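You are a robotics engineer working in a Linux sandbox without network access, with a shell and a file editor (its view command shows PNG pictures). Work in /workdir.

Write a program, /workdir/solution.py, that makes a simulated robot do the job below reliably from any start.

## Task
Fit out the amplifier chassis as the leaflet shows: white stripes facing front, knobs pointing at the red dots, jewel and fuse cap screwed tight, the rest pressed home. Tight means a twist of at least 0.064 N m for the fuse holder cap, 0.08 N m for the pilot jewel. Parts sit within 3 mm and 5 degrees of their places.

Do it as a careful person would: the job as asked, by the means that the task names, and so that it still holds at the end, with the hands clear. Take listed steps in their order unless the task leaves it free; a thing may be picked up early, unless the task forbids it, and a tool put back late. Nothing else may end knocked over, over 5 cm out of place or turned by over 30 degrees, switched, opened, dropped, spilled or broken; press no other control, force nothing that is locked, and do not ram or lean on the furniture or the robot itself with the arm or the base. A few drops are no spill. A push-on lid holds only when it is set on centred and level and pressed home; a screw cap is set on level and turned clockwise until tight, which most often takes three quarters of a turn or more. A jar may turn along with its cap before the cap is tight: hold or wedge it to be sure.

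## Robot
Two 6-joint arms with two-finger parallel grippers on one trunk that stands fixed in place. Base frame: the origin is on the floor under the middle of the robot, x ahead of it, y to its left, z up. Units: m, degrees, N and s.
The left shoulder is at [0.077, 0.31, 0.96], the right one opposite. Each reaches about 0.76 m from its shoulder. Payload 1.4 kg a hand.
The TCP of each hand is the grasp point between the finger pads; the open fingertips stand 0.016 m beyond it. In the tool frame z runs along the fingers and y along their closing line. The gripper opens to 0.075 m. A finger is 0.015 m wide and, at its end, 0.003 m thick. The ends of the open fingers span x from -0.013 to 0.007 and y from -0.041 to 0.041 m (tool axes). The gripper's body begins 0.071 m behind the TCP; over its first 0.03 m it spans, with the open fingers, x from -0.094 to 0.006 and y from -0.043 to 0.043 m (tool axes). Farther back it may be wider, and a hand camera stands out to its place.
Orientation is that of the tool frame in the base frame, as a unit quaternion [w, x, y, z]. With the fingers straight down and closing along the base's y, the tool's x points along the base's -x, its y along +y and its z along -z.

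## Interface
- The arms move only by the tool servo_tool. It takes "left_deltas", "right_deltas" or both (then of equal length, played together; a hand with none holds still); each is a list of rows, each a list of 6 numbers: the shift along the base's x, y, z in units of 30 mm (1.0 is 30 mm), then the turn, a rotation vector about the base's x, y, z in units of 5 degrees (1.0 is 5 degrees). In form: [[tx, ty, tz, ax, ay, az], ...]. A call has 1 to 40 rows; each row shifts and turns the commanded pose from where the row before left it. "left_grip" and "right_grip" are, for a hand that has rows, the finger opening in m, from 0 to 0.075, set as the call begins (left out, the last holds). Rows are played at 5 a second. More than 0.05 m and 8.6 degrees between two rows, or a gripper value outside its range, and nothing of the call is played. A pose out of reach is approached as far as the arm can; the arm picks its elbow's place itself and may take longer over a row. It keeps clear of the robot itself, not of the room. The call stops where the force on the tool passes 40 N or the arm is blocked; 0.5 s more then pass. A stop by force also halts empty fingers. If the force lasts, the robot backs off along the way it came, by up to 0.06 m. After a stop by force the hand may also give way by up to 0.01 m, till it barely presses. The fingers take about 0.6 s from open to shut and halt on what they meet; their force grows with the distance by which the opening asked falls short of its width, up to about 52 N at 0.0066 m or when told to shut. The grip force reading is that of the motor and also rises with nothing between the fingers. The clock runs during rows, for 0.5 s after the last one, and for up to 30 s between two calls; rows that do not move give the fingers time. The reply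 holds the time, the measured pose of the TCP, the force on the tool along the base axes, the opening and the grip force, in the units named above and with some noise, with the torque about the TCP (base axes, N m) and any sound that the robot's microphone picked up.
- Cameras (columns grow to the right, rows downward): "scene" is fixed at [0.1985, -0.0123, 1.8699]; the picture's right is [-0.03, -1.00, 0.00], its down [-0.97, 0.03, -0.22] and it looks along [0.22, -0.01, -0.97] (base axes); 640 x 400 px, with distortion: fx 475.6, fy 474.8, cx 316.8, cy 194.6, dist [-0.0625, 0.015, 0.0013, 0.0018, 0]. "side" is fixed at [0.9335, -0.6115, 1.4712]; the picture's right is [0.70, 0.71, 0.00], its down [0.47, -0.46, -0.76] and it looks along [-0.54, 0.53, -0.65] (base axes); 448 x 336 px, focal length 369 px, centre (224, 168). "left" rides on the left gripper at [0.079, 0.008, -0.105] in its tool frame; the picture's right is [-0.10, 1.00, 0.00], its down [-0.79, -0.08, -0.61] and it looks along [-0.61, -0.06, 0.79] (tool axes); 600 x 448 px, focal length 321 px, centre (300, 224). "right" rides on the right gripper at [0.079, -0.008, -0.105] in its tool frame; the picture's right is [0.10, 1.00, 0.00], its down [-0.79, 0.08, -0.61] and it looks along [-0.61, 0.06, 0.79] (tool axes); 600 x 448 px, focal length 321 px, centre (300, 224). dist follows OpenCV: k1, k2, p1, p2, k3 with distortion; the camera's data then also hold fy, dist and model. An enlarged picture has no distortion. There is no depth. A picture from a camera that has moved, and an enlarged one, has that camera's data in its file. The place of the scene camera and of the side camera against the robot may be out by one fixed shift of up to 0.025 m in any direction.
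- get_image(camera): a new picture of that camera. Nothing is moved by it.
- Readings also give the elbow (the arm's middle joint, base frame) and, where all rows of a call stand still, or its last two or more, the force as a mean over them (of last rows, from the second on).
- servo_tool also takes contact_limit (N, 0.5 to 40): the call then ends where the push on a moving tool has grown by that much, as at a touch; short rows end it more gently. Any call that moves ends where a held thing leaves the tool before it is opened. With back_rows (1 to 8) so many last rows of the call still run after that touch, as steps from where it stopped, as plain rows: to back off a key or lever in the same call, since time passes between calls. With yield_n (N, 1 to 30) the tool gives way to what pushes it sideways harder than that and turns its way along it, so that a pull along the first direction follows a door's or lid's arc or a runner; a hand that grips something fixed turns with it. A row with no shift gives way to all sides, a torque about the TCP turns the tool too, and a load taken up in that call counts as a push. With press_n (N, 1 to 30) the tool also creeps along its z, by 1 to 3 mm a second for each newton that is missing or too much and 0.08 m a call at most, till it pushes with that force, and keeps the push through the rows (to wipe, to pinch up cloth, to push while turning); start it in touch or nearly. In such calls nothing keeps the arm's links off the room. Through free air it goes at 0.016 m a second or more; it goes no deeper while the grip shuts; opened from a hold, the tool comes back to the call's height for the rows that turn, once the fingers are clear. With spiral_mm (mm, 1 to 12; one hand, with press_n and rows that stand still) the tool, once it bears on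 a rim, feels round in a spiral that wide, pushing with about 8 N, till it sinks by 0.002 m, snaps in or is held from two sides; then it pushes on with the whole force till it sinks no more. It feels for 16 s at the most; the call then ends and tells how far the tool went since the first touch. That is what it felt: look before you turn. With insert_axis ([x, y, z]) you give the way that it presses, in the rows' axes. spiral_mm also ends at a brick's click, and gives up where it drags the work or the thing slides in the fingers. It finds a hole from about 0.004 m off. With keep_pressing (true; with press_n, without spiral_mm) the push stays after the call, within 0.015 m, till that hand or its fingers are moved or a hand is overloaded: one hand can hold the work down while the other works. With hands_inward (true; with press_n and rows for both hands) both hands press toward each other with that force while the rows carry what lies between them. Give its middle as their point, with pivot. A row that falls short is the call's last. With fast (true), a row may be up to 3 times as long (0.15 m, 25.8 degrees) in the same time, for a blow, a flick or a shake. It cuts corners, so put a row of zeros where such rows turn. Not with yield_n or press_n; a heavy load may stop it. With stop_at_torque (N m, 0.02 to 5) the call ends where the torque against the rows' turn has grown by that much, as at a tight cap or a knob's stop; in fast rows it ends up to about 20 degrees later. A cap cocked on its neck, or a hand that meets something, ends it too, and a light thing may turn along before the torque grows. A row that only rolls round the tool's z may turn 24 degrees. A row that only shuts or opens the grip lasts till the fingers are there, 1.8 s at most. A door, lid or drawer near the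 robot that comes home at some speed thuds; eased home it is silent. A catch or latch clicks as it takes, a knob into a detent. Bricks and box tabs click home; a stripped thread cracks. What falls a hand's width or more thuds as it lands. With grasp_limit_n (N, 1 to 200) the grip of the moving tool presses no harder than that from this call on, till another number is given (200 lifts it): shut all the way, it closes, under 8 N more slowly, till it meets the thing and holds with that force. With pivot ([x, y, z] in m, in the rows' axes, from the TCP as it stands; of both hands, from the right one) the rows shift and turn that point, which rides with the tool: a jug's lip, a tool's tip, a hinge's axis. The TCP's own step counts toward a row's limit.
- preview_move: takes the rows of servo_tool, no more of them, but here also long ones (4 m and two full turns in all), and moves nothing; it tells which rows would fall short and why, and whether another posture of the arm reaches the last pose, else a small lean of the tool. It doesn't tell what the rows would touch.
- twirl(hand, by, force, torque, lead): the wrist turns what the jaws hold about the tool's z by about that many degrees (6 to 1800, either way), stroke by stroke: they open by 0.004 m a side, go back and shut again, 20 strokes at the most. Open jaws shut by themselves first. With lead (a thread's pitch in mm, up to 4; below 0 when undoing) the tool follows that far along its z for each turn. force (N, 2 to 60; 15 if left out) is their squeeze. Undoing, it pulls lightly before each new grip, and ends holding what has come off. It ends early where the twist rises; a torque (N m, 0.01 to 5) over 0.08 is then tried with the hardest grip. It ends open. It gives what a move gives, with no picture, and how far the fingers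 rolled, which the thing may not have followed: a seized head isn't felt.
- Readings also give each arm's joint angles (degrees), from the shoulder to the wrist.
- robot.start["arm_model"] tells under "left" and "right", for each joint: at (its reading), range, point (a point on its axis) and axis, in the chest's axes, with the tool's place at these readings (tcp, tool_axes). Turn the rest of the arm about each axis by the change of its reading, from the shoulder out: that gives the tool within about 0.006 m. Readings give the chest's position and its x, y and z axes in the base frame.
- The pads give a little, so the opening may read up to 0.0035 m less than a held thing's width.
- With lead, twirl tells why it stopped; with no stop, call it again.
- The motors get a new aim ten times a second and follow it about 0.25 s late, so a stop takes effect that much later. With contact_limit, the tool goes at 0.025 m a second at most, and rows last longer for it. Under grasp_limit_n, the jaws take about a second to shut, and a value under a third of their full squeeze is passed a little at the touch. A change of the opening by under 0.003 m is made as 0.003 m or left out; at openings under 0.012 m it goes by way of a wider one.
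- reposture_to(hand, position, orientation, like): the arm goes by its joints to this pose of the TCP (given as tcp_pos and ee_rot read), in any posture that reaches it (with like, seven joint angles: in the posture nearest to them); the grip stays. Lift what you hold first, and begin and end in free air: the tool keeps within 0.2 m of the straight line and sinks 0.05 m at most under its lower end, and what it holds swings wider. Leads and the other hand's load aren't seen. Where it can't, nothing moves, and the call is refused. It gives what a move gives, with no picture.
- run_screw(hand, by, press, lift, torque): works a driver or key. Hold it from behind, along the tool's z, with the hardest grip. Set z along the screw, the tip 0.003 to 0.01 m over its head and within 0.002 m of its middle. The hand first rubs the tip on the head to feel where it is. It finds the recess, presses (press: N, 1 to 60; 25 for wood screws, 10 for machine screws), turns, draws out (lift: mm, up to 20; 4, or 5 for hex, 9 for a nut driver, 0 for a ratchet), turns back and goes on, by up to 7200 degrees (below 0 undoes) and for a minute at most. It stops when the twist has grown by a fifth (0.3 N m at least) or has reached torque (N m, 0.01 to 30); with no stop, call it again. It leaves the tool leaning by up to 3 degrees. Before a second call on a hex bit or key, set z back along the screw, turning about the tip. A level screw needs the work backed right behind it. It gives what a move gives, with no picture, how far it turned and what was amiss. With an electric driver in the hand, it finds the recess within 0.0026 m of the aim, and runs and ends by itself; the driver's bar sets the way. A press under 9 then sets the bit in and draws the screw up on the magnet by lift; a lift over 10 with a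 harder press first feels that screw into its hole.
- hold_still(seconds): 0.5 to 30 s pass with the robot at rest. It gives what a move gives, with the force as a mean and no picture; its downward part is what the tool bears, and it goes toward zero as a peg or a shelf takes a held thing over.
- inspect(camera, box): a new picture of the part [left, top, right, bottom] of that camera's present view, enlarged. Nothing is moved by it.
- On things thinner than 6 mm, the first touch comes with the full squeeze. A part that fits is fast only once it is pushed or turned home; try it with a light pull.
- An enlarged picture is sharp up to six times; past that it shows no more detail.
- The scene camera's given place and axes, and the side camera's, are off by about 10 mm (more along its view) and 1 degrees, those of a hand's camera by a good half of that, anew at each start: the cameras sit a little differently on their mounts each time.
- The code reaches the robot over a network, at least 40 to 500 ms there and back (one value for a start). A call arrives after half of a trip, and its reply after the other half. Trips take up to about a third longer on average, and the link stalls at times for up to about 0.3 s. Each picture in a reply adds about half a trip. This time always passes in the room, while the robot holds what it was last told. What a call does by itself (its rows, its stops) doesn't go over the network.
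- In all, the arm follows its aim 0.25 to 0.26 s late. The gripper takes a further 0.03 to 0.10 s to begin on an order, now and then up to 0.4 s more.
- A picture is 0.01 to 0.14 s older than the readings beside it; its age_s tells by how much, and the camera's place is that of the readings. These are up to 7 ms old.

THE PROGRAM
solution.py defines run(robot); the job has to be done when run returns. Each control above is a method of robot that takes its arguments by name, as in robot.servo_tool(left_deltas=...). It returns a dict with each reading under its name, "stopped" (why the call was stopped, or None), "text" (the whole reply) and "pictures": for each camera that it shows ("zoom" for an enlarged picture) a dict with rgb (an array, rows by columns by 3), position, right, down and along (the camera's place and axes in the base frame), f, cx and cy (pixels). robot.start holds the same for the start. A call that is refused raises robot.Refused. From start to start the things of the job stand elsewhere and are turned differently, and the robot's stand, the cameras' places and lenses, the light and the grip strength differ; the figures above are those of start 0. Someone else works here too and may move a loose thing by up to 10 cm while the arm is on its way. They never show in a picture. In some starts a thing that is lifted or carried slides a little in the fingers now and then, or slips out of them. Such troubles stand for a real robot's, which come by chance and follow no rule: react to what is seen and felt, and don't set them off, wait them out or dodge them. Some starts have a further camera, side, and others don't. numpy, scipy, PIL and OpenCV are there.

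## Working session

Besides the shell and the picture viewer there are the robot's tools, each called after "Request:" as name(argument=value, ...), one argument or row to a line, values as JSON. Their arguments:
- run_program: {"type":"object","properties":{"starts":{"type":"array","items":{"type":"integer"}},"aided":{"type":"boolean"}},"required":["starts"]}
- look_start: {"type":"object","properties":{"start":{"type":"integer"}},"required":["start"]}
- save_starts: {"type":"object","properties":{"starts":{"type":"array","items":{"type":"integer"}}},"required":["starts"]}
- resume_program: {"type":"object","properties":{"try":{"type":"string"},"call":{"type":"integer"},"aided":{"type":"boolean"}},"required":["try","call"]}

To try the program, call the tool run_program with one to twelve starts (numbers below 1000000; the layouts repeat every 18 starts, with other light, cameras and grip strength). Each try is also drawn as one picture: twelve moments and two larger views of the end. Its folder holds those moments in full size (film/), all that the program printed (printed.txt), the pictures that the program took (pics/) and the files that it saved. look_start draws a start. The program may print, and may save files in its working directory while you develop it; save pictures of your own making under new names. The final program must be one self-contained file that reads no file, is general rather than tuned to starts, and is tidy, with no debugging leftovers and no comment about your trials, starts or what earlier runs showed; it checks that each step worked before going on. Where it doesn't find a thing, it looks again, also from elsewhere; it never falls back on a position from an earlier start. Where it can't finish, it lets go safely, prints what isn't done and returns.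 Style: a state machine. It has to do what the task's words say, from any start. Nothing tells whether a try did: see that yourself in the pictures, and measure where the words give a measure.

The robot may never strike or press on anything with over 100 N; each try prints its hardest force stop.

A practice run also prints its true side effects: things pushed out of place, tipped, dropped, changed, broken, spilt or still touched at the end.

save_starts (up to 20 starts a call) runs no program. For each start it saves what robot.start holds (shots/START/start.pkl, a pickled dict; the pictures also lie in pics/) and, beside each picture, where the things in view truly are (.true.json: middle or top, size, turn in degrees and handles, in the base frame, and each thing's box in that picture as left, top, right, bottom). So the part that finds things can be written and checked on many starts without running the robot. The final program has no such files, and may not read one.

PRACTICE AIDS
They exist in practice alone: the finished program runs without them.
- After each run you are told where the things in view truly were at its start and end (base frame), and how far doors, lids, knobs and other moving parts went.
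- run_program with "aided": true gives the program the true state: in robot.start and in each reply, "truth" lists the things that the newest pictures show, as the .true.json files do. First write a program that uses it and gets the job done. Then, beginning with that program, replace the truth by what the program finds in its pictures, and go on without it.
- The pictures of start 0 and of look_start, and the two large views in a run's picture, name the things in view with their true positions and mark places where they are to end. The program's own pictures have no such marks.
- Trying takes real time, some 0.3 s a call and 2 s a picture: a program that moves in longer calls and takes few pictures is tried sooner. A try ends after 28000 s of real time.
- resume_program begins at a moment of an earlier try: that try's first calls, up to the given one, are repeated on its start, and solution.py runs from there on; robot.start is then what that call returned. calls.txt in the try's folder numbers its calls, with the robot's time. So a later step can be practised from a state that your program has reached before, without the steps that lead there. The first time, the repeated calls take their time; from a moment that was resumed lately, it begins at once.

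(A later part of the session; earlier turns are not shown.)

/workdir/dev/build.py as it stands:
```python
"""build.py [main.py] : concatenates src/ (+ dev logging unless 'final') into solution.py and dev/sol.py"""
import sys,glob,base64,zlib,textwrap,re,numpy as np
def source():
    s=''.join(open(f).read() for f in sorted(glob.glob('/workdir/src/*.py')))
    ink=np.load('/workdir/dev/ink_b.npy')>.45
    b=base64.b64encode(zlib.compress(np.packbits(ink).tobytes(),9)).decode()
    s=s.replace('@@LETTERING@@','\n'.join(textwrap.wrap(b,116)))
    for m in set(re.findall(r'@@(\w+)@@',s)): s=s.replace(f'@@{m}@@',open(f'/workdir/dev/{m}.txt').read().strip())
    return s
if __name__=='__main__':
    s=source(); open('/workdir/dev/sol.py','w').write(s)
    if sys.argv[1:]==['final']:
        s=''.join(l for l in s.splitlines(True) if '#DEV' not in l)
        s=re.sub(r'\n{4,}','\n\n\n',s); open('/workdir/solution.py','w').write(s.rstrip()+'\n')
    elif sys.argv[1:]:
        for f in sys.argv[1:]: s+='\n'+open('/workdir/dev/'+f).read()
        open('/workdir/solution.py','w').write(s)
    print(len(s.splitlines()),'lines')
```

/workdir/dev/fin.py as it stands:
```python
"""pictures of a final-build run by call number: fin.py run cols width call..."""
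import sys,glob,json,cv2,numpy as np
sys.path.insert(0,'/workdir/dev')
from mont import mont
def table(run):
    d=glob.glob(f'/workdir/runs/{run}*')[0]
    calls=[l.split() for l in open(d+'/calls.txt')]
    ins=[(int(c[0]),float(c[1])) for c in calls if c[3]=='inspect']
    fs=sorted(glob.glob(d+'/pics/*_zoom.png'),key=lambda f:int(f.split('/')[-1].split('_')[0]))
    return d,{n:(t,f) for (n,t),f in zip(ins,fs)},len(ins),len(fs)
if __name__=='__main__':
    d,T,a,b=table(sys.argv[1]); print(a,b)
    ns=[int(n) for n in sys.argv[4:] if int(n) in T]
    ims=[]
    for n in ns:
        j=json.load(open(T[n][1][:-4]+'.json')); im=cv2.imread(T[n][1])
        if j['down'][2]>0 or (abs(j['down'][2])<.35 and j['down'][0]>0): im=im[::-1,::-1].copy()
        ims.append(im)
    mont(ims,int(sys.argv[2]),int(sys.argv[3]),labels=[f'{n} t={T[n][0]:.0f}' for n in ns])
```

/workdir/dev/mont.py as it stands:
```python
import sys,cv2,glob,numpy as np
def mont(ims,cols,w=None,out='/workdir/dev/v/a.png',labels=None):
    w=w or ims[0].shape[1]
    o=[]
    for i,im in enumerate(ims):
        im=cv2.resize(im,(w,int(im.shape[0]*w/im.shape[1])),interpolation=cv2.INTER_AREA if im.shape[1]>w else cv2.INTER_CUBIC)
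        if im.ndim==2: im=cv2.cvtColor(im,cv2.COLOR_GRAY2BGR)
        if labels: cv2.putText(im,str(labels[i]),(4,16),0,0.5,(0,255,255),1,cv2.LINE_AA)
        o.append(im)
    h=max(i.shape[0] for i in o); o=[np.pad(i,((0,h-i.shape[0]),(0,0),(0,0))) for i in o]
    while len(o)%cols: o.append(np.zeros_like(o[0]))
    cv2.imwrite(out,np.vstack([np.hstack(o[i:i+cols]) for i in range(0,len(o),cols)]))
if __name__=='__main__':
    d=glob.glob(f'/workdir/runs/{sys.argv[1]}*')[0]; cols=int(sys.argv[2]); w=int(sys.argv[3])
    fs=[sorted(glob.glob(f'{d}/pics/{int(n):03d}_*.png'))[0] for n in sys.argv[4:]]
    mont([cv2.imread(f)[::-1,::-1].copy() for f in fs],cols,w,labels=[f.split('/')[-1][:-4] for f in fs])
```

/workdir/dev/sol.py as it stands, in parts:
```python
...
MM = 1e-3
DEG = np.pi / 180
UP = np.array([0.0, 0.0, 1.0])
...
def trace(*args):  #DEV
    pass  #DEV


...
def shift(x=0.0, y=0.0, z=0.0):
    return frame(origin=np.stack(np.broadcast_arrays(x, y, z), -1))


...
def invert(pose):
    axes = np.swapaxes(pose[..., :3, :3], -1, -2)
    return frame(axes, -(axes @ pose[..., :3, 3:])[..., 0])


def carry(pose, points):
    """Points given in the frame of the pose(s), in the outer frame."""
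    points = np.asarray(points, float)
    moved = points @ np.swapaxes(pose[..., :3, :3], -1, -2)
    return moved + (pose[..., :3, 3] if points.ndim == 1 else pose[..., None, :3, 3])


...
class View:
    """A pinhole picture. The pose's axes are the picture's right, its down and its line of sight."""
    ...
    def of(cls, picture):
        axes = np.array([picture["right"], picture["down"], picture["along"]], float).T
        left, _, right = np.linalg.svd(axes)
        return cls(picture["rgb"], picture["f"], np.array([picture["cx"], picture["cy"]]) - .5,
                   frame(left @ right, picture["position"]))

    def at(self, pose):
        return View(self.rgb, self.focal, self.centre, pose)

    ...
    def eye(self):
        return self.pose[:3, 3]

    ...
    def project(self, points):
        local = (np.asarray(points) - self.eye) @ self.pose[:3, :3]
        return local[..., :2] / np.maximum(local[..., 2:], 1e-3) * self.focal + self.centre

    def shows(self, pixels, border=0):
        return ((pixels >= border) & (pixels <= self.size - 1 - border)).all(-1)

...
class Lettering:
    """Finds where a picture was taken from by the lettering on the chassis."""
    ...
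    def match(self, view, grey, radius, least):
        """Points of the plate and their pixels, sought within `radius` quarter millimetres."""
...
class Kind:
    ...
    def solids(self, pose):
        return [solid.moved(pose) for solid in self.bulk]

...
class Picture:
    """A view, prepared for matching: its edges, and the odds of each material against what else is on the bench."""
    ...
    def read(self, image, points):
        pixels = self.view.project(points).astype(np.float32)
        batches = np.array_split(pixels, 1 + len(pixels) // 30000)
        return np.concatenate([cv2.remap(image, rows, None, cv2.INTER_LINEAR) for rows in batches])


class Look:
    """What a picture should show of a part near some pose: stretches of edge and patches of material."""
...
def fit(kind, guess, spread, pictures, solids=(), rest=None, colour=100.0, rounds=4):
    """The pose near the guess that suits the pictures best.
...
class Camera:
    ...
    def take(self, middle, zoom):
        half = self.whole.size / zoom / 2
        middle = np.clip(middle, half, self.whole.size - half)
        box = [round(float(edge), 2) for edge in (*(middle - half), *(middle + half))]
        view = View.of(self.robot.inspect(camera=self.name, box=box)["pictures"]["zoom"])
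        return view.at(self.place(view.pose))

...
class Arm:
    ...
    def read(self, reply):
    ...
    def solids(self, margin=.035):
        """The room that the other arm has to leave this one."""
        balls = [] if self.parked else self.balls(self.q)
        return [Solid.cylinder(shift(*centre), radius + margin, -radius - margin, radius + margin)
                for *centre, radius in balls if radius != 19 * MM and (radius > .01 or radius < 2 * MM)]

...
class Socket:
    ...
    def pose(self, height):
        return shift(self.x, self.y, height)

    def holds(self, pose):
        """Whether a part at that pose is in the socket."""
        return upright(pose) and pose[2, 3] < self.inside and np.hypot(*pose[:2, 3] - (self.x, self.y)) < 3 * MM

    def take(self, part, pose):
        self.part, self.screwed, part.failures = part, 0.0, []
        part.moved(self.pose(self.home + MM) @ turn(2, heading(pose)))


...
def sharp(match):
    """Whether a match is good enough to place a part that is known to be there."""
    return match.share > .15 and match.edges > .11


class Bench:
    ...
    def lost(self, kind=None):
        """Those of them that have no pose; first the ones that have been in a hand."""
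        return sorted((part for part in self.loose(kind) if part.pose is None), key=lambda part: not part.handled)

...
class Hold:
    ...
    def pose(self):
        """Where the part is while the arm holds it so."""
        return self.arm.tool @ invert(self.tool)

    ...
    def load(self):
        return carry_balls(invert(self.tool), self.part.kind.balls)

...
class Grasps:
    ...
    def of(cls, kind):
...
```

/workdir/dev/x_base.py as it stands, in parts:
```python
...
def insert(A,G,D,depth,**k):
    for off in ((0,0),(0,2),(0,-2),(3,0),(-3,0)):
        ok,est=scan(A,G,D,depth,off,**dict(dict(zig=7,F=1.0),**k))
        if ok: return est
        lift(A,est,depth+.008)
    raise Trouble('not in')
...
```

Request:
resume_program(
  try="054_start185",
  call=316,
  aided=true,
)

```text
start 185: the program ran to its end; ended at 503 s after 3 calls; force stops 0; side effects: none; picture: runs/058_start185/film.png
truly, at the start (base frame, m): mains fuse middle [0.463, -0.195, 0.761], turned -90.0 degrees; rectifier tube middle [0.583, 0.4, 0.801], turned -90.0 degrees; power tube middle [0.583, 0.31, 0.791], turned -90.0 degrees; power tube middle [0.503, 0.31, 0.791], turned -90.0 degrees; preamp tube middle [0.575, 0.479, 0.75], turned 130.0 degrees; preamp tube middle [0.332, 0.346, 0.75], turned -91.0 degrees; preamp tube middle [0.447, 0.478, 0.75], turned 139.0 degrees; tube shield middle [0.652, -0.201, 0.762], turned 74.0 degrees; tube shield middle [0.585, -0.228, 0.77], turned -68.0 degrees; tube shield middle [0.601, -0.384, 0.754], turned 1.0 degrees; can capacitor middle [0.503, 0.4, 0.786], turned -90.0 degrees; pilot bulb middle [0.463, -0.275, 0.76], turned -90.0 degrees; fuse holder cap middle [0.422, -0.205, 0.766], turned 18.0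 degrees; pilot jewel middle [0.403, -0.3, 0.772], turned -90.0 degrees; pointer knob middle [0.525, -0.195, 0.765], turned -90.0 degrees; pointer knob middle [0.513, -0.262, 0.765], turned 127.0 degrees
truly, at the end (base frame, m): rectifier tube middle [0.645, 0.1, 0.854], turned -90.0 degrees; power tube middle [0.645, -0.024, 0.844], turned -90.0 degrees; power tube middle [0.645, 0.038, 0.844], turned -90.0 degrees; preamp tube middle [0.575, 0.479, 0.75], turned 130.0 degrees; preamp tube middle [0.583, 0.07, 0.83], turned 157.0 degrees; preamp tube middle [0.447, 0.478, 0.75], turned 139.0 degrees; tube shield middle [0.652, -0.201, 0.762], turned 74.0 degrees; tube shield middle [0.585, -0.228, 0.77], turned -68.0 degrees; tube shield middle [0.601, -0.384, 0.754], turned 1.0 degrees; can capacitor middle [0.503, 0.4, 0.786], turned -90.0 degrees; fuse holder cap middle [0.422, -0.205, 0.766], turned 18.0 degrees; pilot jewel middle [0.403, -0.3, 0.772], turned -90.0 degrees; pointer knob middle [0.525, -0.195, 0.765], turned -90.0 degrees; pointer knob middle [0.513, -0.262, 0.765], turned 127.0 degrees; pointer knob middle [0.525, -0.315, 0.765], turned -90.0 degrees; amplifier chassis middle [0.585, 0.05, 0.8], turned -90.0 degrees
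t: 501.9
left_tcp_pos: [0.5825, 0.0703, 0.8348]
left_ee_rot: [0.246, 0.124, 0.961, -0.028]
left_ft_force: [5.1, -2.8, 0.0]
left_wrist_torque: [0.0, 0.0, -0.02]
left_grip_width: 0.0297
left_gripper_force: 0.1
left_joint angles: [24.6, 58.5, 0.0, 52.2, 41.0, 95.1, 8.6]
left_elbow: [0.283, 0.198, 1.0981]
right_tcp_pos: [0.1207, -0.6363, 1.0866]
right_ee_rot: [0.238, 0.607, 0.732, -0.197]
right_ft_force: [0.3, -0.3, 0.0]
right_wrist_torque: [0.0, 0.02, -0.02]
right_grip_width: 0.0423
right_gripper_force: 0.0
right_joint angles: [-79.9, -4.7, 0.0, 89.0, 59.7, 89.6, -0.4]
right_elbow: [0.0601, -0.2979, 1.2231]
left joints allow a turn about the tool's z of: [130.0, -110.0]
chest position: [-0.0001, 0.0, 0.9601]
chest axes: [[1.0, 0.0, 0.0], [0.0, 1.0, 0.0], [0.0, 0.0, 1.0]]
{'name': 'preamp tube', 'centre': [0.583, 0.07, 0.83], 'size': [0.021, 0.021, 0.057], 'yaw': 157.0, 'tilt': 0, 'foot_top_z': [0.801, 0.858]}
```

Request:
resume_program(
  try="054_start185",
  call=317,
  aided=true,
)

```text
start 185: the program ran to its end; ended at 504 s after 3 calls; force stops 0; side effects: none; picture: runs/059_start185/film.png
truly, at the start (base frame, m): mains fuse middle [0.463, -0.195, 0.761], turned -90.0 degrees; rectifier tube middle [0.583, 0.4, 0.801], turned -90.0 degrees; power tube middle [0.583, 0.31, 0.791], turned -90.0 degrees; power tube middle [0.503, 0.31, 0.791], turned -90.0 degrees; preamp tube middle [0.575, 0.479, 0.75], turned 130.0 degrees; preamp tube middle [0.332, 0.346, 0.75], turned -91.0 degrees; preamp tube middle [0.447, 0.478, 0.75], turned 139.0 degrees; tube shield middle [0.652, -0.201, 0.762], turned 74.0 degrees; tube shield middle [0.585, -0.228, 0.77], turned -68.0 degrees; tube shield middle [0.601, -0.384, 0.754], turned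 1.0 degrees; can capacitor middle [0.503, 0.4, 0.786], turned -90.0 degrees; pilot bulb middle [0.463, -0.275, 0.76], turned -90.0 degrees; fuse holder cap middle [0.422, -0.205, 0.766], turned 18.0 degrees; pilot jewel middle [0.403, -0.3, 0.772], turned -90.0 degrees; pointer knob middle [0.525, -0.195, 0.765], turned -90.0 degrees; pointer knob middle [0.513, -0.262, 0.765], turned 127.0 degrees
truly, at the end (base frame, m): rectifier tube middle [0.645, 0.1, 0.854], turned -90.0 degrees; power tube middle [0.645, -0.024, 0.844], turned -90.0 degrees; power tube middle [0.645, 0.038, 0.844], turned -90.0 degrees; preamp tube middle [0.575, 0.479, 0.75], turned 130.0 degrees; preamp tube middle [0.583, 0.07, 0.83], turned 157.0 degrees; preamp tube middle [0.447, 0.478, 0.75], turned 139.0 degrees; tube shield middle [0.652, -0.201, 0.762], turned 74.0 degrees; tube shield middle [0.585, -0.228, 0.77], turned -68.0 degrees; tube shield middle [0.601, -0.384, 0.754], turned 1.0 degrees; can capacitor middle [0.503, 0.4, 0.786], turned -90.0 degrees; fuse holder cap middle [0.422, -0.205, 0.766], turned 18.0 degrees; pilot jewel middle [0.403, -0.3, 0.772], turned -90.0 degrees; pointer knob middle [0.525, -0.195, 0.765], turned -90.0 degrees; pointer knob middle [0.513, -0.262, 0.765], turned 127.0 degrees; pointer knob middle [0.525, -0.315, 0.765], turned -90.0 degrees; amplifier chassis middle [0.585, 0.05, 0.8], turned -90.0 degrees
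t: 502.8
left_tcp_pos: [0.5827, 0.0701, 0.8357]
left_ee_rot: [0.246, 0.124, 0.961, -0.029]
left_ft_force: [0.3, -0.5, -0.4]
left_mean force: [-1.9, 0.61, -0.79]
left_wrist_torque: [0.02, -0.01, 0.0]
left_grip_width: 0.0297
left_gripper_force: 0.1
left_joint angles: [24.6, 58.6, 0.0, 51.9, 41.3, 95.1, 8.6]
left_elbow: [0.2829, 0.198, 1.0978]
right_tcp_pos: [0.1207, -0.6363, 1.0867]
right_ee_rot: [0.238, 0.607, 0.732, -0.197]
right_ft_force: [0.0, 0.3, -0.3]
right_mean force: [0.12, 0.06, 0.28]
right_wrist_torque: [0.02, 0.0, -0.03]
right_grip_width: 0.0423
right_gripper_force: 0.0
right_joint angles: [-79.9, -4.7, 0.0, 89.0, 59.7, 89.6, -0.4]
right_elbow: [0.0603, -0.298, 1.2231]
left joints allow a turn about the tool's z of: [130.0, -110.0]
chest position: [-0.0001, 0.0, 0.9601]
chest axes: [[1.0, 0.0, 0.0], [0.0, 1.0, 0.0], [0.0, 0.0, 1.0]]
{'name': 'preamp tube', 'centre': [0.583, 0.07, 0.83], 'size': [0.021, 0.021, 0.057], 'yaw': 157.0, 'tilt': 0, 'foot_top_z': [0.801, 0.858]}
```

Request:
resume_program(
  try="054_start185",
  call=318,
  aided=true,
)

```text
start 185: the program ran to its end; ended at 505 s after 3 calls; force stops 0; side effects: none; picture: runs/060_start185/film.png
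truly, at the start (base frame, m): mains fuse middle [0.463, -0.195, 0.761], turned -90.0 degrees; rectifier tube middle [0.583, 0.4, 0.801], turned -90.0 degrees; power tube middle [0.583, 0.31, 0.791], turned -90.0 degrees; power tube middle [0.503, 0.31, 0.791], turned -90.0 degrees; preamp tube middle [0.575, 0.479, 0.75], turned 130.0 degrees; preamp tube middle [0.332, 0.346, 0.75], turned -91.0 degrees; preamp tube middle [0.447, 0.478, 0.75], turned 139.0 degrees; tube shield middle [0.652, -0.201, 0.762], turned 74.0 degrees; tube shield middle [0.585, -0.228, 0.77], turned -68.0 degrees; tube shield middle [0.601, -0.384, 0.754], turned 1.0 degrees; can capacitor middle [0.503, 0.4, 0.786], turned -90.0 degrees; pilot bulb middle [0.463, -0.275, 0.76], turned -90.0 degrees; fuse holder cap middle [0.422, -0.205, 0.766], turned 18.0 degrees; pilot jewel middle [0.403, -0.3, 0.772], turned -90.0 degrees; pointer knob middle [0.525, -0.195, 0.765], turned -90.0 degrees; pointer knob middle [0.513, -0.262, 0.765], turned 127.0 degrees
truly, at the end (base frame, m): rectifier tube middle [0.645, 0.1, 0.854], turned -90.0 degrees; power tube middle [0.645, -0.024, 0.844], turned -90.0 degrees; power tube middle [0.645, 0.038, 0.844], turned -90.0 degrees; preamp tube middle [0.575, 0.479, 0.75], turned 130.0 degrees; preamp tube middle [0.583, 0.07, 0.83], turned 157.0 degrees; preamp tube middle [0.447, 0.478, 0.75], turned 139.0 degrees; tube shield middle [0.652, -0.201, 0.762], turned 74.0 degrees; tube shield middle [0.585, -0.228, 0.77], turned -68.0 degrees; tube shield middle [0.601, -0.384, 0.754], turned 1.0 degrees; can capacitor middle [0.503, 0.4, 0.786], turned -90.0 degrees; fuse holder cap middle [0.422, -0.205, 0.766], turned 18.0 degrees; pilot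 jewel middle [0.403, -0.3, 0.772], turned -90.0 degrees; pointer knob middle [0.525, -0.195, 0.765], turned -90.0 degrees; pointer knob middle [0.513, -0.262, 0.765], turned 127.0 degrees; pointer knob middle [0.525, -0.315, 0.765], turned -90.0 degrees; amplifier chassis middle [0.585, 0.05, 0.8], turned -90.0 degrees
t: 504.2
left_tcp_pos: [0.5606, 0.0772, 0.8764]
left_ee_rot: [0.245, 0.125, 0.961, -0.029]
left_ft_force: [5.8, -2.9, 0.5]
left_wrist_torque: [0.0, -0.02, -0.05]
left_grip_width: 0.0297
left_gripper_force: 0.1
left_joint angles: [24.8, 49.8, 0.0, 58.8, 43.2, 95.1, 8.7]
left_elbow: [0.261, 0.207, 1.1301]
right_tcp_pos: [0.1207, -0.6363, 1.0866]
right_ee_rot: [0.238, 0.607, 0.732, -0.197]
right_ft_force: [0.3, -0.2, -0.1]
right_wrist_torque: [0.0, 0.02, -0.02]
right_grip_width: 0.0423
right_gripper_force: 0.0
right_joint angles: [-79.9, -4.7, 0.0, 89.0, 59.7, 89.6, -0.4]
right_elbow: [0.0601, -0.2979, 1.2231]
left joints allow a turn about the tool's z of: [130.0, -110.0]
chest position: [-0.0001, 0.0, 0.9601]
chest axes: [[1.0, 0.0, 0.0], [0.0, 1.0, 0.0], [0.0, 0.0, 1.0]]
{'name': 'preamp tube', 'centre': [0.583, 0.07, 0.83], 'size': [0.021, 0.021, 0.057], 'yaw': 157.0, 'tilt': 0, 'foot_top_z': [0.801, 0.858]}
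```

Request:
resume_program(
  try="054_start185",
  call=327,
  aided=true,
)

```text
start 185: the program ran to its end; ended at 514 s after 3 calls; force stops 0; side effects: none; picture: runs/061_start185/film.png
truly, at the start (base frame, m): mains fuse middle [0.463, -0.195, 0.761], turned -90.0 degrees; rectifier tube middle [0.583, 0.4, 0.801], turned -90.0 degrees; power tube middle [0.583, 0.31, 0.791], turned -90.0 degrees; power tube middle [0.503, 0.31, 0.791], turned -90.0 degrees; preamp tube middle [0.575, 0.479, 0.75], turned 130.0 degrees; preamp tube middle [0.332, 0.346, 0.75], turned -91.0 degrees; preamp tube middle [0.447, 0.478, 0.75], turned 139.0 degrees; tube shield middle [0.652, -0.201, 0.762], turned 74.0 degrees; tube shield middle [0.585, -0.228, 0.77], turned -68.0 degrees; tube shield middle [0.601, -0.384, 0.754], turned 1.0 degrees; can capacitor middle [0.503, 0.4, 0.786], turned -90.0 degrees; pilot bulb middle [0.463, -0.275, 0.76], turned -90.0 degrees; fuse holder cap middle [0.422, -0.205, 0.766], turned 18.0 degrees; pilot jewel middle [0.403, -0.3, 0.772], turned -90.0 degrees; pointer knob middle [0.525, -0.195, 0.765], turned -90.0 degrees; pointer knob middle [0.513, -0.262, 0.765], turned 127.0 degrees
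truly, at the end (base frame, m): rectifier tube middle [0.645, 0.1, 0.854], turned -90.0 degrees; power tube middle [0.645, -0.024, 0.844], turned -90.0 degrees; power tube middle [0.645, 0.038, 0.844], turned -90.0 degrees; preamp tube middle [0.575, 0.479, 0.75], turned 130.0 degrees; preamp tube middle [0.583, 0.07, 0.83], turned 157.0 degrees; preamp tube middle [0.447, 0.478, 0.75], turned 139.0 degrees; tube shield middle [0.652, -0.201, 0.762], turned 74.0 degrees; tube shield middle [0.585, -0.228, 0.77], turned -68.0 degrees; tube shield middle [0.601, -0.384, 0.754], turned 1.0 degrees; can capacitor middle [0.503, 0.4, 0.786], turned -90.0 degrees; fuse holder cap middle [0.422, -0.205, 0.766], turned 18.0 degrees; pilot jewel middle [0.403, -0.3, 0.772], turned -90.0 degrees; pointer knob middle [0.525, -0.195, 0.765], turned -90.0 degrees; pointer knob middle [0.513, -0.262, 0.765], turned 127.0 degrees; pointer knob middle [0.525, -0.315, 0.765], turned -90.0 degrees
2.58 times; it has an f, cx and cy of its own
{'name': 'preamp tube', 'centre': [0.583, 0.07, 0.83], 'size': [0.021, 0.021, 0.057], 'yaw': 157.0, 'tilt': 0, 'foot_top_z': [0.801, 0.858]}
```

```bash
cd /workdir; python3 dev/fin.py 054_start185 3 500 321 322 323 324 325 326 327 329 330
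```

```text
580 580
```

Request:
resume_program(
  try="054_start185",
  call=328,
  aided=true,
)

```text
start 185: the program ran to its end; ended at 520 s after 3 calls; force stops 0; side effects: none; picture: runs/062_start185/film.png
truly, at the start (base frame, m): mains fuse middle [0.463, -0.195, 0.761], turned -90.0 degrees; rectifier tube middle [0.583, 0.4, 0.801], turned -90.0 degrees; power tube middle [0.583, 0.31, 0.791], turned -90.0 degrees; power tube middle [0.503, 0.31, 0.791], turned -90.0 degrees; preamp tube middle [0.575, 0.479, 0.75], turned 130.0 degrees; preamp tube middle [0.332, 0.346, 0.75], turned -91.0 degrees; preamp tube middle [0.447, 0.478, 0.75], turned 139.0 degrees; tube shield middle [0.652, -0.201, 0.762], turned 74.0 degrees; tube shield middle [0.585, -0.228, 0.77], turned -68.0 degrees; tube shield middle [0.601, -0.384, 0.754], turned 1.0 degrees; can capacitor middle [0.503, 0.4, 0.786], turned -90.0 degrees; pilot bulb middle [0.463, -0.275, 0.76], turned -90.0 degrees; fuse holder cap middle [0.422, -0.205, 0.766], turned 18.0 degrees; pilot jewel middle [0.403, -0.3, 0.772], turned -90.0 degrees; pointer knob middle [0.525, -0.195, 0.765], turned -90.0 degrees; pointer knob middle [0.513, -0.262, 0.765], turned 127.0 degrees
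truly, at the end (base frame, m): rectifier tube middle [0.645, 0.1, 0.854], turned -90.0 degrees; power tube middle [0.645, -0.024, 0.844], turned -90.0 degrees; power tube middle [0.645, 0.038, 0.844], turned -90.0 degrees; preamp tube middle [0.575, 0.479, 0.75], turned 130.0 degrees; preamp tube middle [0.583, 0.07, 0.83], turned 157.0 degrees; preamp tube middle [0.447, 0.478, 0.75], turned 139.0 degrees; tube shield middle [0.652, -0.201, 0.762], turned 74.0 degrees; tube shield middle [0.585, -0.228, 0.77], turned -68.0 degrees; tube shield middle [0.601, -0.384, 0.754], turned 1.0 degrees; can capacitor middle [0.503, 0.4, 0.786], turned -90.0 degrees; fuse holder cap middle [0.422, -0.205, 0.766], turned 18.0 degrees; pilot jewel middle [0.403, -0.3, 0.772], turned -90.0 degrees; pointer knob middle [0.525, -0.195, 0.765], turned -90.0 degrees; pointer knob middle [0.513, -0.262, 0.765], turned 127.0 degrees; pointer knob middle [0.525, -0.315, 0.765], turned -90.0 degrees; amplifier chassis middle [0.585, 0.05, 0.8], turned -90.0 degrees
t: 519.2
left_tcp_pos: [0.4928, 0.0965, 0.8943]
left_ee_rot: [0.256, -0.383, 0.827, -0.322]
left_ft_force: [-0.7, 0.5, 1.3]
left_wrist_torque: [0.03, 0.0, -0.08]
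left_grip_width: 0.0297
left_gripper_force: 0.1
left_joint angles: [18.0, 18.8, 0.0, 120.9, -8.0, 83.6, 70.6]
left_elbow: [0.16, 0.267, 1.2101]
right_tcp_pos: [0.1207, -0.6363, 1.0866]
right_ee_rot: [0.238, 0.607, 0.732, -0.197]
right_ft_force: [0.3, -0.2, -0.1]
right_wrist_torque: [0.0, 0.02, -0.02]
right_grip_width: 0.0423
right_gripper_force: 0.0
right_joint angles: [-79.9, -4.7, 0.0, 89.0, 59.7, 89.6, -0.4]
right_elbow: [0.0601, -0.2979, 1.2231]
left joints allow a turn about the tool's z of: [190.0, -40.0]
chest position: [-0.0001, 0.0, 0.9601]
chest axes: [[1.0, 0.0, 0.0], [0.0, 1.0, 0.0], [0.0, 0.0, 1.0]]
{'name': 'preamp tube', 'centre': [0.583, 0.07, 0.83], 'size': [0.021, 0.021, 0.057], 'yaw': 157.0, 'tilt': 0, 'foot_top_z': [0.801, 0.858]}
```

```bash
cd /workdir; python3 dev/build.py log.py >/dev/null; cp dev/final_054.py solution.py; grep -v '#DEV' src/20_view.py | sed -n '1,200p' | grep -n "class \|def \|\"\"\"" | cut -c1-170; grep -v '#DEV' src/50_robot.py | sed -n '1,/^class Arm:/p'
```

```text
6:class View:
7:    """A pinhole picture. The pose's axes are the picture's right, its down and its line of sight."""
14:    def of(cls, picture):
20:    def at(self, pose):
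24:    def size(self):
28:    def eye(self):
32:    def matrix(self):
33:        """The 3 x 4 projection matrix."""
37:    def depth(self, points):
40:    def project(self, points):
44:    def shows(self, pixels, border=0):
47:    def on_level(self, pixels, height):
48:        """Where the rays through these pixels meet the level plane at that height."""
53:    def paint(self, mask, points, value):
54:        """Sets the mask where it shows the convex hull of the points."""
58:    def homography(self, other):
59:        """Maps this view's pixels to those of another one that is taken from the same place."""
63:def top_view(eye, height, low, high, resolution):
64:    """An empty view from `eye` that maps a level rectangle to scale, x up and y to the left."""
71:def stitch(target, tiles):
72:    """Fills a view from others that are taken from the same place; what none shows stays black."""
84:LETTERING = """
86:"""
89:class Lettering:
90:    """Finds where a picture was taken from by the lettering on the chassis."""
94:    def __init__(self):
107:    def guesses(self, view, span, rolls, scales):
108:        """Poses near the view's own at which the lettering as a whole lines up, the best first."""
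134:    def match(self, view, grey, radius, least):
135:        """Points of the plate and their pixels, sought within `radius` quarter millimetres."""
161:    def refine(self, view, spread, wide=True):
162:        """The view's true pose, its covariance in the camera's axes and the number of marks seen.
165:        """
174:            def misfit(six):
185:    def locate(self, view, span, rolls, scales, spread):
186:        """As refine, for a view whose pose may be off by the angle `span`."""
193:    def drift(self, view):
194:        """How the chassis has slid on the table since the pose of the view was found; None if it has not."""
# ---------------------------------------------------------------------------------------------
# The robot: cameras and arms in the frame of the chassis
# ---------------------------------------------------------------------------------------------

ROUGH_BASE = shift(-.585, 0, -.797)


class Camera:
    """Takes enlarged pictures of places."""

    def __init__(self, robot, name):
        picture = robot.start["pictures"][name]
        self.robot, self.name = robot, name
        self.whole, self.distortion = View.of(picture), picture.get("dist", (0, 0))[:2]
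        self.whites = []

    @property
    def white(self):
        """The colour of the top plate in this camera's pictures."""
        return np.median(self.whites, 0)

    def balance(self, view):
        pixels = view.project(np.stack(np.meshgrid(np.linspace(-.09, .02, 12), np.linspace(-.16, .16, 30), 0), -1))
        u, v = pixels[view.shows(pixels)].astype(int).T
        if len(u) > 100 and len(self.whites) < 9:
            self.whites.append(np.percentile(view.rgb[v, u], 55, axis=0))

    def place(self, read=None):
        """The camera's true pose, given the one that came with its latest picture."""
        raise NotImplementedError

    def outline(self):
        """The camera's whole view from where it is now, without a new picture."""
        return self.whole.at(self.place())

    def raw_pixels(self, points):
        view = self.outline()
        flat = np.clip((view.project(points) - view.centre) / view.focal, -1.5, 1.5)
        square = (flat ** 2).sum(-1, keepdims=True)
        return view.centre + view.focal * flat * (1 + self.distortion[0] * square + self.distortion[1] * square ** 2)

    def take(self, middle, zoom):
        half = self.whole.size / zoom / 2
        middle = np.clip(middle, half, self.whole.size - half)
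        box = [round(float(edge), 2) for edge in (*(middle - half), *(middle + half))]
        view = View.of(self.robot.inspect(camera=self.name, box=box)["pictures"]["zoom"])
        return view.at(self.place(view.pose))

    def shoot(self, points, most=6.0):
        """One picture of these points, as large as it can be."""
        pixels = np.clip(self.raw_pixels(points), 0, self.whole.size)
        low, high = pixels.min(0), pixels.max(0)
        return self.take((low + high) / 2, np.clip((self.whole.size / (high - low + 6)).min(), 1.05, most))

    def map(self, height, low, high, resolution):
        """A top view of a level rectangle, pieced together from as many pictures as it takes."""
        view = self.outline()
        grid = np.stack(np.meshgrid(*np.linspace(low, high, 40).T, height), -1).reshape(-1, 3)
        zoom = np.clip(resolution * np.median(view.depth(grid)) / view.focal, 1.05, 6)
        pixels = self.raw_pixels(grid)
        pixels, step = pixels[view.shows(pixels)], .9 * view.size / zoom
        tiles = []
        if len(pixels):
            count = np.ceil((np.ptp(pixels, axis=0) + 1) / step)
            corner = (pixels.min(0) + pixels.max(0) - count * step) / 2
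            tiles = [self.take(corner + (cell + .5) * step, zoom) for cell in np.unique((pixels - corner) // step, axis=0)]
        return stitch(top_view(tiles[0].eye if tiles else view.eye, height, low, high, resolution), tiles)


class FixedCamera(Camera):
    """A camera in the room."""

    def __init__(self, robot, name):
        super().__init__(robot, name)
        self.pose = ROUGH_BASE @ self.whole.pose

    def place(self, read=None):
        return self.pose

    def register(self, lettering):
        """Finds the camera's true pose by the lettering; tells whether that worked."""
        ahead = carry(self.pose @ invert(self.whole.pose), (.58, 0, 0))[:2]
        view = self.map(0, ahead - (.2, .42), ahead + (.2, .42), 1200)
        found = lettering.locate(view, .26, np.arange(-15, 16, 3) * DEG, [1], (.03, .03))
        if found:
            self.pose = found[0] @ invert(view.pose) @ self.pose
            view = self.map(0, (-.1, -.17), (.05, .17), 2400)
            found = lettering.refine(view, (.05, .05), False)
        if found:
            self.pose = found[0] @ invert(view.pose) @ self.pose
            self.balance(view.at(found[0]))
        return bool(found)

    def robot_base(self):
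        """The robot's level base frame, as far as this camera's given place tells it."""
        level = turn(2, heading(self.pose @ invert(self.whole.pose)))
        return shift(*self.pose[:3, 3] - carry(level, self.whole.eye)) @ level


class HandCamera(Camera):
    def __init__(self, robot, arm):
        super().__init__(robot, arm.side)
        self.arm = arm

    def place(self, read=None):
        if read is not None:
            self.arm.track(read @ invert(self.arm.model.nominal_mount))
        return self.arm.tool @ self.arm.model.mount


class Arm:
```

```bash
cd /workdir; grep -v '#DEV' src/20_view.py | sed -n '5,30p;161,192p' | cut -c1-150; cat > dev/insp.py <<'E'
"""re-judge an inspect of a final-build run offline"""
import sys,json,cv2,numpy as np
sys.path.insert(0,'/workdir/dev')
from sol import *
import fin
from mont import mont
L=Lettering()
def view(T,n):
    j=json.load(open(T[n][1][:-4]+'.json')); j['rgb']=cv2.imread(T[n][1])[...,::-1].copy()
    return View.of(j)
def locate(T,a,b,y0):
    va,vb=view(T,a),view(T,b)
    base=shift(-.585,-y0,-.797)
    va=va.at(base@va.pose)
    found=L.locate(va,.2,np.arange(-8,9,4)*DEG,[.92,1,1.08],(.03,.1))
    fix=found[0]@invert(va.pose)
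    va=va.at(found[0]); vb=vb.at(fix@base@vb.pose)
    px=va.project(np.stack(np.meshgrid(np.linspace(-.09,.02,12),np.linspace(-.16,.16,30),0),-1)); u,v=px[va.shows(px)].astype(int).T
    return vb,np.percentile(va.rgb[v,u],55,axis=0)
def draw(pic,kind,pose,col,im):
    look=Look(pic,kind,pose,None)
    for p in pic.view.project(carry(pose,look.points)): cv2.circle(im,tuple(int(c) for c in p),1,col,-1)
if __name__=='__main__':
    ims=[]
    for run,a,b,y0,index in [('054_start185',329,330,.05,3),('054_start189',640,641,0,8)]:
        d,T,_,_=fin.table(run); v,white=locate(T,a,b,y0); pic=Picture(v,white)
        bench=Bench()
        for s in bench.sockets[:index+1]:
            s.take(bench.lost(s.kind)[0],np.eye(4))
        socket=bench.sockets[index]; part,kind=socket.part,socket.kind; solids=bench.solids(part)
        spread = np.diag([.3 * MM, .3 * MM, 2.5 * MM, 1.5 * DEG, 1.5 * DEG, 0])
        spread[3:5, :3] = np.cross(spread[3:5, 3:], UP * kind.length / 2)
        m=fit(kind,part.pose,spread,[pic],solids,colour=30,rounds=5)
        r=fit(kind,socket.pose(socket.rim),np.diag([4*MM,4*MM,MM,DEG,DEG,0]),[pic],solids,colour=30,rounds=5)
        im=v.rgb[...,::-1].copy()
        for name,x,col in (('seated',m,(0,255,0)),('rim',r,(0,0,255))):
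            print(run,name,((x.pose[:3,3]-(socket.x,socket.y,0))/MM).round(1),x.pose[:3,2].round(3),'e%.3f c%.2f s%.2f'%(x.edges,x.colours,x.share),sharp(x),socket.holds(x.pose))
            draw(pic,kind,x.pose,col,im)
        ims.append(im)
    mont(ims,2,760)
E
cd dev; OMP_NUM_THREADS=1 python3 insp.py 2>&1 | tail
```

```text
@dataclass
class View:
    """A pinhole picture. The pose's axes are the picture's right, its down and its line of sight."""
    rgb: np.ndarray
    focal: float
    centre: np.ndarray
    pose: np.ndarray

    @classmethod
    def of(cls, picture):
        axes = np.array([picture["right"], picture["down"], picture["along"]], float).T
        left, _, right = np.linalg.svd(axes)
        return cls(picture["rgb"], picture["f"], np.array([picture["cx"], picture["cy"]]) - .5,
                   frame(left @ right, picture["position"]))

    def at(self, pose):
        return View(self.rgb, self.focal, self.centre, pose)

    @property
    def size(self):
        return np.array(self.rgb.shape[1::-1])

    @property
    def eye(self):
        return self.pose[:3, 3]

    def refine(self, view, spread, wide=True):
        """The view's true pose, its covariance in the camera's axes and the number of marks seen.

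        `spread` tells how far the view's own pose may be off, as a distance and an angle.
        """
        grey = view.rgb[..., 1].astype(np.float32)
        spread, six = np.repeat(spread, 3), np.zeros(6)
        rounds = [(36, 3, .5), (20, 2, .6), (10, .7, .7), (6, .4, .8)]
        for radius, tolerance, least in rounds[0 if wide else 1:]:
            points, pixels = self.match(view.at(view.pose @ nudge(six)), grey, radius, least)
            if len(points) < 4:
                return None

            def misfit(six):
                errors = (view.at(view.pose @ nudge(six)).project(points) - pixels).ravel() / tolerance
                return np.r_[np.sign(errors) * np.sqrt(np.log1p(errors ** 2)), six / spread]

            fit = least_squares(misfit, six, x_scale=[.2, .2, .2, 1, 1, 1], max_nfev=25, ftol=1e-4)
            six = fit.x
        agreeing = int((np.abs(fit.fun[:-6]).reshape(-1, 2).max(1) < 1.2).sum())
        if agreeing < max(10, .7 * len(points)):
            return None
        return view.pose @ nudge(six), np.linalg.inv(fit.jac.T @ fit.jac), agreeing

    def locate(self, view, span, rolls, scales, spread):
        """As refine, for a view whose pose may be off by the angle `span`."""
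        for pose in self.guesses(view, span, rolls, scales)[:10]:
            found = self.refine(view.at(pose), spread)
            if found and found[2] >= 24:
                return found
        return None

054_start185 seated [-0.2 -0.3  3.8] [-0.01   0.002  1.   ] e0.424 c0.46 s1.00 True True
054_start185 rim [-3.6 -0.1  5.9] [-0.024  0.002  1.   ] e0.405 c0.46 s1.00 True False
054_start189 seated [ 0.  -0.2  8.1] [-0.011 -0.026  1.   ] e0.241 c0.16 s1.00 True True
054_start189 rim [ 2.5 -1.6 56.5] [-0.004 -0.004  1.   ] e0.123 c0.00 s0.81 True False
```

```bash
cd /workdir; grep -n "== seat tube shield" -A40 runs/052_start172/trace.txt | sed -n 1,48p | cut -c1-170; grep -n "NOVAL" src/30_room.py | cut -c1-200
```

```text
605:== seat tube shield #625 t=965
606-  vantage 60 0.69
607-  bearings right 16 [-0.1 -0.1  0.3 -0.  -0.  -0. ]
608-  held tube shield [ -0.2  18.6 110. ] ax [0.01 0.   1.  ] e0.23 c0.02 s0.98 moved [ 2.5 -1.6 -1.5] 1d ERR [-0.2  0.6 -0. ] tilt 1/1 yaw -176.0
609-  bead 0.6
610-    approach 13 off [-1.4  0.  -4.9  0.3  0.9  0.1]
611-    approach 7 off [-0.3 -0.1  2.3  0.  -0.   0.1]
612-    approach 4 off [ 1.3  0.   1.1 -0.1 -0.4  0.1]
613-    rubbed [0. 0.] [-3.   1.8 -6.3]
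614-  felt [-3.   1.8 49.7]
615-    sink 1.5 N [-1.6  1.1 38.5]
616-    sink 1.5 N [-2.   0.8 29.6]
617-    sink 1.5 N [-2.3  0.3 20.4]
618-    sink 1.5 N [-2.   0.2 11.4]
619-    sink 1.5 N [-2.1  0.2  7.3]
620-    sink 1.5 N [-2.2  0.4  7.1]
621-    eased [-1.2  0.4  6.1]
622-    sink 4 N [-1.4  0.1  0.1]
623-    eased [ 0.2 -0.4  1.4]
624-  held tube shield [-2.3 19.9 33. ] ax [-0.03  0.    1.  ] e0.21 c0.03 s0.99 moved [-0.3 -0.6  0.1] 1d ERR [-0.3 -0.1  0. ] tilt 1/1 yaw -177.0
625-== fasten tube shield #646 t=998
626-  FAKE press
627-  sprang 0.0 room 5.9
628-  centred 0.0
629-== survey tube shield #648 t=1001
630-  drift 61 [[-0.1, -0.1], [-0.1, -0.1]]
631-== inspect tube shield #658 t=1013
632-  vantage 120 0.14
633-  bearings left 21 [-0.  0.  0.  0. -0.  0.]
634-  seated tube shield [-3.3 19.9 33.7] ax [-0.04 -0.    1.  ] e0.43 c0.14 s1.00 moved [-1.3 -0.1  0.7] 2d ERR [-1.3 -0.1  0.7] tilt 2/0 yaw -177.0
635-  angle 0.0
636-== fasten tube shield #661 t=1021
637-  stroke 0 of 0 left slant 28 [-0.  0. 53.]
638-    approach 36 off [-0.8  1.9  1.4 -0.1  0.4  0.3]
639-    approach 23 off [ 0.7 -0.3  0.8 -0.1 -0.5 -0.1]
640-    approach 11 off [ 0.8 -0.2 -0.5 -0.1 -0.3 -0.1]
641-    approach 0 off [-0.3  0.3 -0.5  0.1 -0.  -0.1]
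642-  grip 26.4 of 26.8 off [ 0.3  0.  -0.2  0.2  0.1 -0.1]
643-  shove 16 lean [0. 0.] give [-0.1  6.4  3.9  8.1  0.   0. ] room 16
644-    pressed z 1.6
645-  shove 21 lean [0. 0.] give [-0.1  8.4  5.1 10.6  0.   0. ] room 16
--
690:== seat tube shield #716 t=1109
691-  vantage 60 0.68
692-  bearings right 17 [ 0.  -0.1  0.1  0.  -0.  -0. ]
693-  held tube shield [ -1.7 -44.3 110.1] ax [-0.01  0.01  1.  ] e0.20 c-0.00 s1.00 moved [ 1.9 -2.2 -1.2] 1d ERR [-0.7  0.7  0.1] tilt 1/2 yaw 138.0
694-  bead 0.9
695-    approach 13 off [-1.   0.3  2.7 -0.2  0.1  0.1]
94:NOVAL_SOCKETS = [(-2, 20), (-2, -43), (-2, -106)]
102:        (OCTAL_SOCKETS, 17, 12.5), (NOVAL_SOCKETS, 11.2, 9), (SHAFTS, 4, 14), ([PILOT], 8, 10), ([FUSE_HOLDER], 7, 10),
```

```bash
cd /workdir; cat > dev/sk.py <<'E'
import re,glob,collections,sys
rows=collections.defaultdict(list)
for f in sorted(glob.glob('runs/*/trace.txt')):
    if int(f[5:8])<int(sys.argv[1]): continue
    txt=open(f).read()
    blocks=re.split(r'\n(?===)',txt)
    for i,b in enumerate(blocks):
        g=re.match(r'== seat (.*?) #(\d+)',b)
        if not g: continue
        s=re.findall(r'sink (\S+) N \[\s*(\S+)\s+(\S+)\s+(\S+)\s*\]',b); e=re.findall(r'eased \[\s*(\S+)\s+(\S+)\s+(\S+)\s*\]',b)
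        h=re.findall(r'held .*? \[\s*(\S+)\s+(\S+)\s+(\S+)\s*\] ax.*?ERR \[\s*(\S+)\s+(\S+)\s+(\S+)\s*\]',b)
        if not h: continue
        nxt=' '.join(x.split()[1] for x in blocks[i+1:i+3] if x.startswith('=='))
        rows[g[1]].append((f[5:-10],g[2],max([float(x[0]) for x in s],default=0),float(h[-1][2]),float(h[-1][5]),b.count('felt'),nxt))
L={'tube shield':31,'preamp tube':28.5,'rectifier tube':54.5,'power tube':44.5,'can capacitor':40,'pilot bulb':13,'mains fuse':16,'fuse holder cap':10,'pilot jewel':16,'pointer knob':9}
for k,v in rows.items():
    z=sorted(r[3]-L[k] for r in v)
    print(k,len(v),'forces',sorted(collections.Counter(r[2] for r in v).items()),'tries',sorted(collections.Counter(r[5] for r in v).items()),'foot z: min %.1f med %.1f top'%(z[0],z[len(z)//2]),[round(x,1) for x in z[-6:]])
for r in sorted(rows['tube shield'],key=lambda r:-r[3])[:8]: print(r)
E
python3 dev/sk.py 31 | cut -c1-230; ls runs/*/trace.txt | cut -c6-8 | uniq -c | tr '\n' ' '
```

```text
rectifier tube 97 forces [(0, 7), (1.5, 42), (4.0, 15), (8.0, 33)] tries [(0, 2), (1, 88), (2, 6), (3, 1)] foot z: min -18.6 med 2.8 top [5.4, 6.4, 12.7, 25.4, 30.3, 31.2]
power tube 181 forces [(0, 32), (1.5, 94), (4.0, 14), (8.0, 41)] tries [(0, 8), (1, 172), (2, 1)] foot z: min 1.0 med 2.7 top [29.9, 33.1, 33.7, 33.9, 35.1, 35.7]
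preamp tube 253 forces [(0, 205), (1.5, 24), (4.0, 8), (8.0, 16)] tries [(0, 1), (1, 242), (2, 10)] foot z: min -0.3 med 3.3 top [5.0, 5.3, 5.5, 5.7, 5.9, 30.0]
tube shield 265 forces [(0, 12), (1.5, 147), (4.0, 26), (8.0, 80)] tries [(0, 4), (1, 230), (2, 12), (3, 2), (4, 1), (6, 16)] foot z: min -16.6 med 2.5 top [48.9, 59.9, 69.9, 72.8, 74.0, 79.0]
pilot bulb 92 forces [(0, 44), (1.5, 33), (4.0, 4), (8.0, 11)] tries [(0, 6), (1, 82), (2, 3), (4, 1)] foot z: min -0.1 med 1.9 top [32.6, 32.7, 33.1, 33.2, 33.5, 34.7]
mains fuse 79 forces [(0, 1), (1.5, 76), (4.0, 1), (8.0, 1)] tries [(1, 72), (2, 6), (3, 1)] foot z: min -9.8 med -6.5 top [-4.1, -3.5, -3.4, 31.0, 33.3, 34.5]
can capacitor 80 forces [(0, 1), (8.0, 79)] tries [(0, 1), (1, 71), (2, 6), (4, 1), (6, 1)] foot z: min 2.6 med 6.3 top [7.7, 7.8, 8.0, 8.1, 8.5, 31.1]
pilot jewel 83 forces [(0, 72), (1.5, 1), (4.0, 2), (8.0, 8)] tries [(0, 4), (1, 70), (2, 6), (3, 2), (4, 1)] foot z: min 4.8 med 7.0 top [10.3, 18.9, 26.5, 30.3, 33.6, 33.8]
fuse holder cap 85 forces [(0, 61), (1.5, 2), (4.0, 2), (8.0, 20)] tries [(1, 62), (2, 16), (3, 5), (4, 1), (6, 1)] foot z: min -24.0 med 6.7 top [7.9, 8.1, 8.1, 8.4, 19.1, 19.8]
pointer knob 233 forces [(0, 20), (1.5, 156), (4.0, 20), (8.0, 37)] tries [(1, 220), (2, 12), (3, 1)] foot z: min 2.5 med 4.5 top [5.5, 5.7, 5.9, 6.0, 6.3, 6.6]
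('052_start179', '703', 0, 110.0, 3.0, 0, 'recover put_down')
('035_start123', '715', 0, 105.0, -0.0, 0, 'recover put_down')
('039_start144', '599', 0, 103.8, 0.8, 0, 'recover put_down')
('052_start182', '765', 0, 100.9, -0.1, 0, 'recover put_down')
('033_start48', '833', 8.0, 90.9, -6.1, 3, 'leave survey')
('033_start54', '1233', 8.0, 79.9, -0.1, 6, 'recover put_down')
('033_start54', '1127', 0, 78.7, 0.7, 6, 'recover put_down')
('033_start54', '1354', 8.0, 77.2, -0.8, 6, 'recover put_down')
      2 006       1 007       1 008       1 009       1 010       1 011       1 012       1 013       1 014       1 015       1 016       1 017       1 018       1 019       1 020       1 021       1 022       9 023       8 024       6 025       6 026       6 027       6 028       6 029       6 030       7 031       7 032       6 033      12 034      12 035       2 036       2 037      12 038      12 039      12 042      12 052       4 053 
```

```bash
cd /workdir; cat >> dev/sk.py <<'E'
print('--- shields taken, by foot z')
t=[r for r in rows['tube shield'] if r[6].startswith('fasten')]
print(len(t),sorted(collections.Counter(round(r[3]-31) for r in t).items()))
for r in t:
    if r[3]-31>5: print(r)
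E
python3 dev/sk.py 34 | sed -n '/^---/,$p' | cut -c1-230; echo; grep -h '^!!' runs/0{38,39,42,52}_start*/trace.txt | sed 's/#.*//; s/[0-9.]\+/N/g' | cut -c1-90 | sort | uniq -c | sort -rn | head -20; grep -c "on rim" runs/0{34,35,38,39,42,52}_start*/trace.txt | grep -v ":0"
```

```text
--- shields taken, by foot z
202 [(-17, 1), (-14, 1), (-12, 1), (1, 15), (2, 91), (3, 47), (4, 8), (5, 4), (6, 4), (7, 2), (8, 9), (9, 13), (10, 4), (12, 2)]
('034_start100', '558', 8.0, 36.9, -3.1, 1, 'fasten inspect')
('034_start103', '535', 8.0, 36.4, -3.6, 2, 'fasten inspect')
('034_start107', '730', 8.0, 37.8, -2.2, 1, 'fasten inspect')
('034_start109', '573', 8.0, 38.0, -2.0, 1, 'fasten tick_off')
('034_start111', '582', 8.0, 36.7, -3.3, 1, 'fasten inspect')
('035_start113', '455', 8.0, 42.6, -0.4, 1, 'fasten tick_off')
('035_start115', '578', 8.0, 40.8, 0.8, 1, 'fasten tick_off')
('035_start116', '498', 8.0, 39.1, -0.9, 1, 'fasten tick_off')
('035_start121', '544', 8.0, 39.8, -0.2, 1, 'fasten tick_off')
('035_start121', '596', 8.0, 38.7, -1.3, 1, 'fasten tick_off')
('035_start123', '508', 8.0, 40.2, 0.2, 1, 'fasten inspect')
('038_start124', '588', 8.0, 39.9, -0.1, 1, 'fasten tick_off')
('038_start125', '665', 8.0, 38.5, -1.5, 1, 'fasten tick_off')
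('038_start126', '663', 8.0, 37.5, 0.5, 2, 'fasten tick_off')
('038_start128', '668', 8.0, 38.9, -1.1, 6, 'fasten tick_off')
('038_start130', '586', 8.0, 39.7, -0.3, 1, 'fasten tick_off')
('038_start131', '452', 8.0, 39.0, -1.0, 2, 'fasten inspect')
('038_start134', '504', 8.0, 39.9, -0.1, 1, 'fasten inspect')
('039_start136', '604', 8.0, 39.9, -0.1, 1, 'fasten inspect')
('039_start141', '526', 8.0, 39.4, -0.6, 1, 'fasten tick_off')
('039_start143', '706', 8.0, 41.0, 1.0, 1, 'fasten inspect')
('039_start144', '529', 8.0, 40.1, 0.1, 1, 'fasten inspect')
('039_start146', '745', 8.0, 39.4, -0.6, 1, 'fasten inspect')
('042_start160', '659', 8.0, 39.3, -0.7, 1, 'fasten tick_off')
('042_start164', '633', 8.0, 40.0, 0.0, 1, 'fasten tick_off')
('042_start166', '537', 8.0, 39.9, -0.1, 1, 'fasten inspect')
('042_start167', '465', 8.0, 39.9, -0.1, 1, 'fasten tick_off')
('042_start167', '518', 8.0, 41.4, 1.4, 1, 'fasten tick_off')
('042_start168', '696', 8.0, 39.4, -0.6, 2, 'fasten tick_off')
('052_start173', '617', 8.0, 39.6, -0.4, 1, 'fasten survey')
('052_start177', '458', 8.0, 39.9, -0.1, 1, 'fasten tick_off')
('052_start177', '589', 8.0, 40.5, -0.5, 1, 'fasten tick_off')
('052_start179', '625', 8.0, 42.9, 1.9, 1, 'fasten tick_off')
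('052_start179', '859', 8.0, 39.6, -0.4, 1, 'fasten tick_off')
('052_start181', '585', 8.0, 37.2, 0.2, 1, 'fasten tick_off')

     11 !! Trouble the part can't go in as it is held 
     11 !! Trouble the fingers missed the part 
      7 !! Trouble something is in the hand's way 
      3 !! Stopped stopped in row N (left hand): the held thing left the tool; the commanded pose 
      3 !! Stopped stopped in row N (left hand): the arm was blocked; the commanded pose is now th
      2 !! Trouble the shield is held upside down 
      1 !! Trouble the part does not go in 
      1 !! Trouble no place to look from 
      1 !! Stopped left hand out of reach, approached as far as the arm can: row N (row N: the arm
runs/035_start118/trace.txt:4
runs/035_start119/trace.txt:3
runs/035_start120/trace.txt:1
runs/035_start121/trace.txt:6
runs/035_start123/trace.txt:2
runs/038_start131/trace.txt:1
runs/038_start132/trace.txt:3
runs/038_start134/trace.txt:1
runs/039_start136/trace.txt:1
runs/039_start137/trace.txt:8
runs/039_start141/trace.txt:4
runs/039_start143/trace.txt:1
runs/039_start144/trace.txt:1
runs/039_start145/trace.txt:2
runs/039_start146/trace.txt:2
runs/042_start166/trace.txt:1
runs/042_start168/trace.txt:4
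runs/052_start173/trace.txt:1
runs/052_start183/trace.txt:3
```

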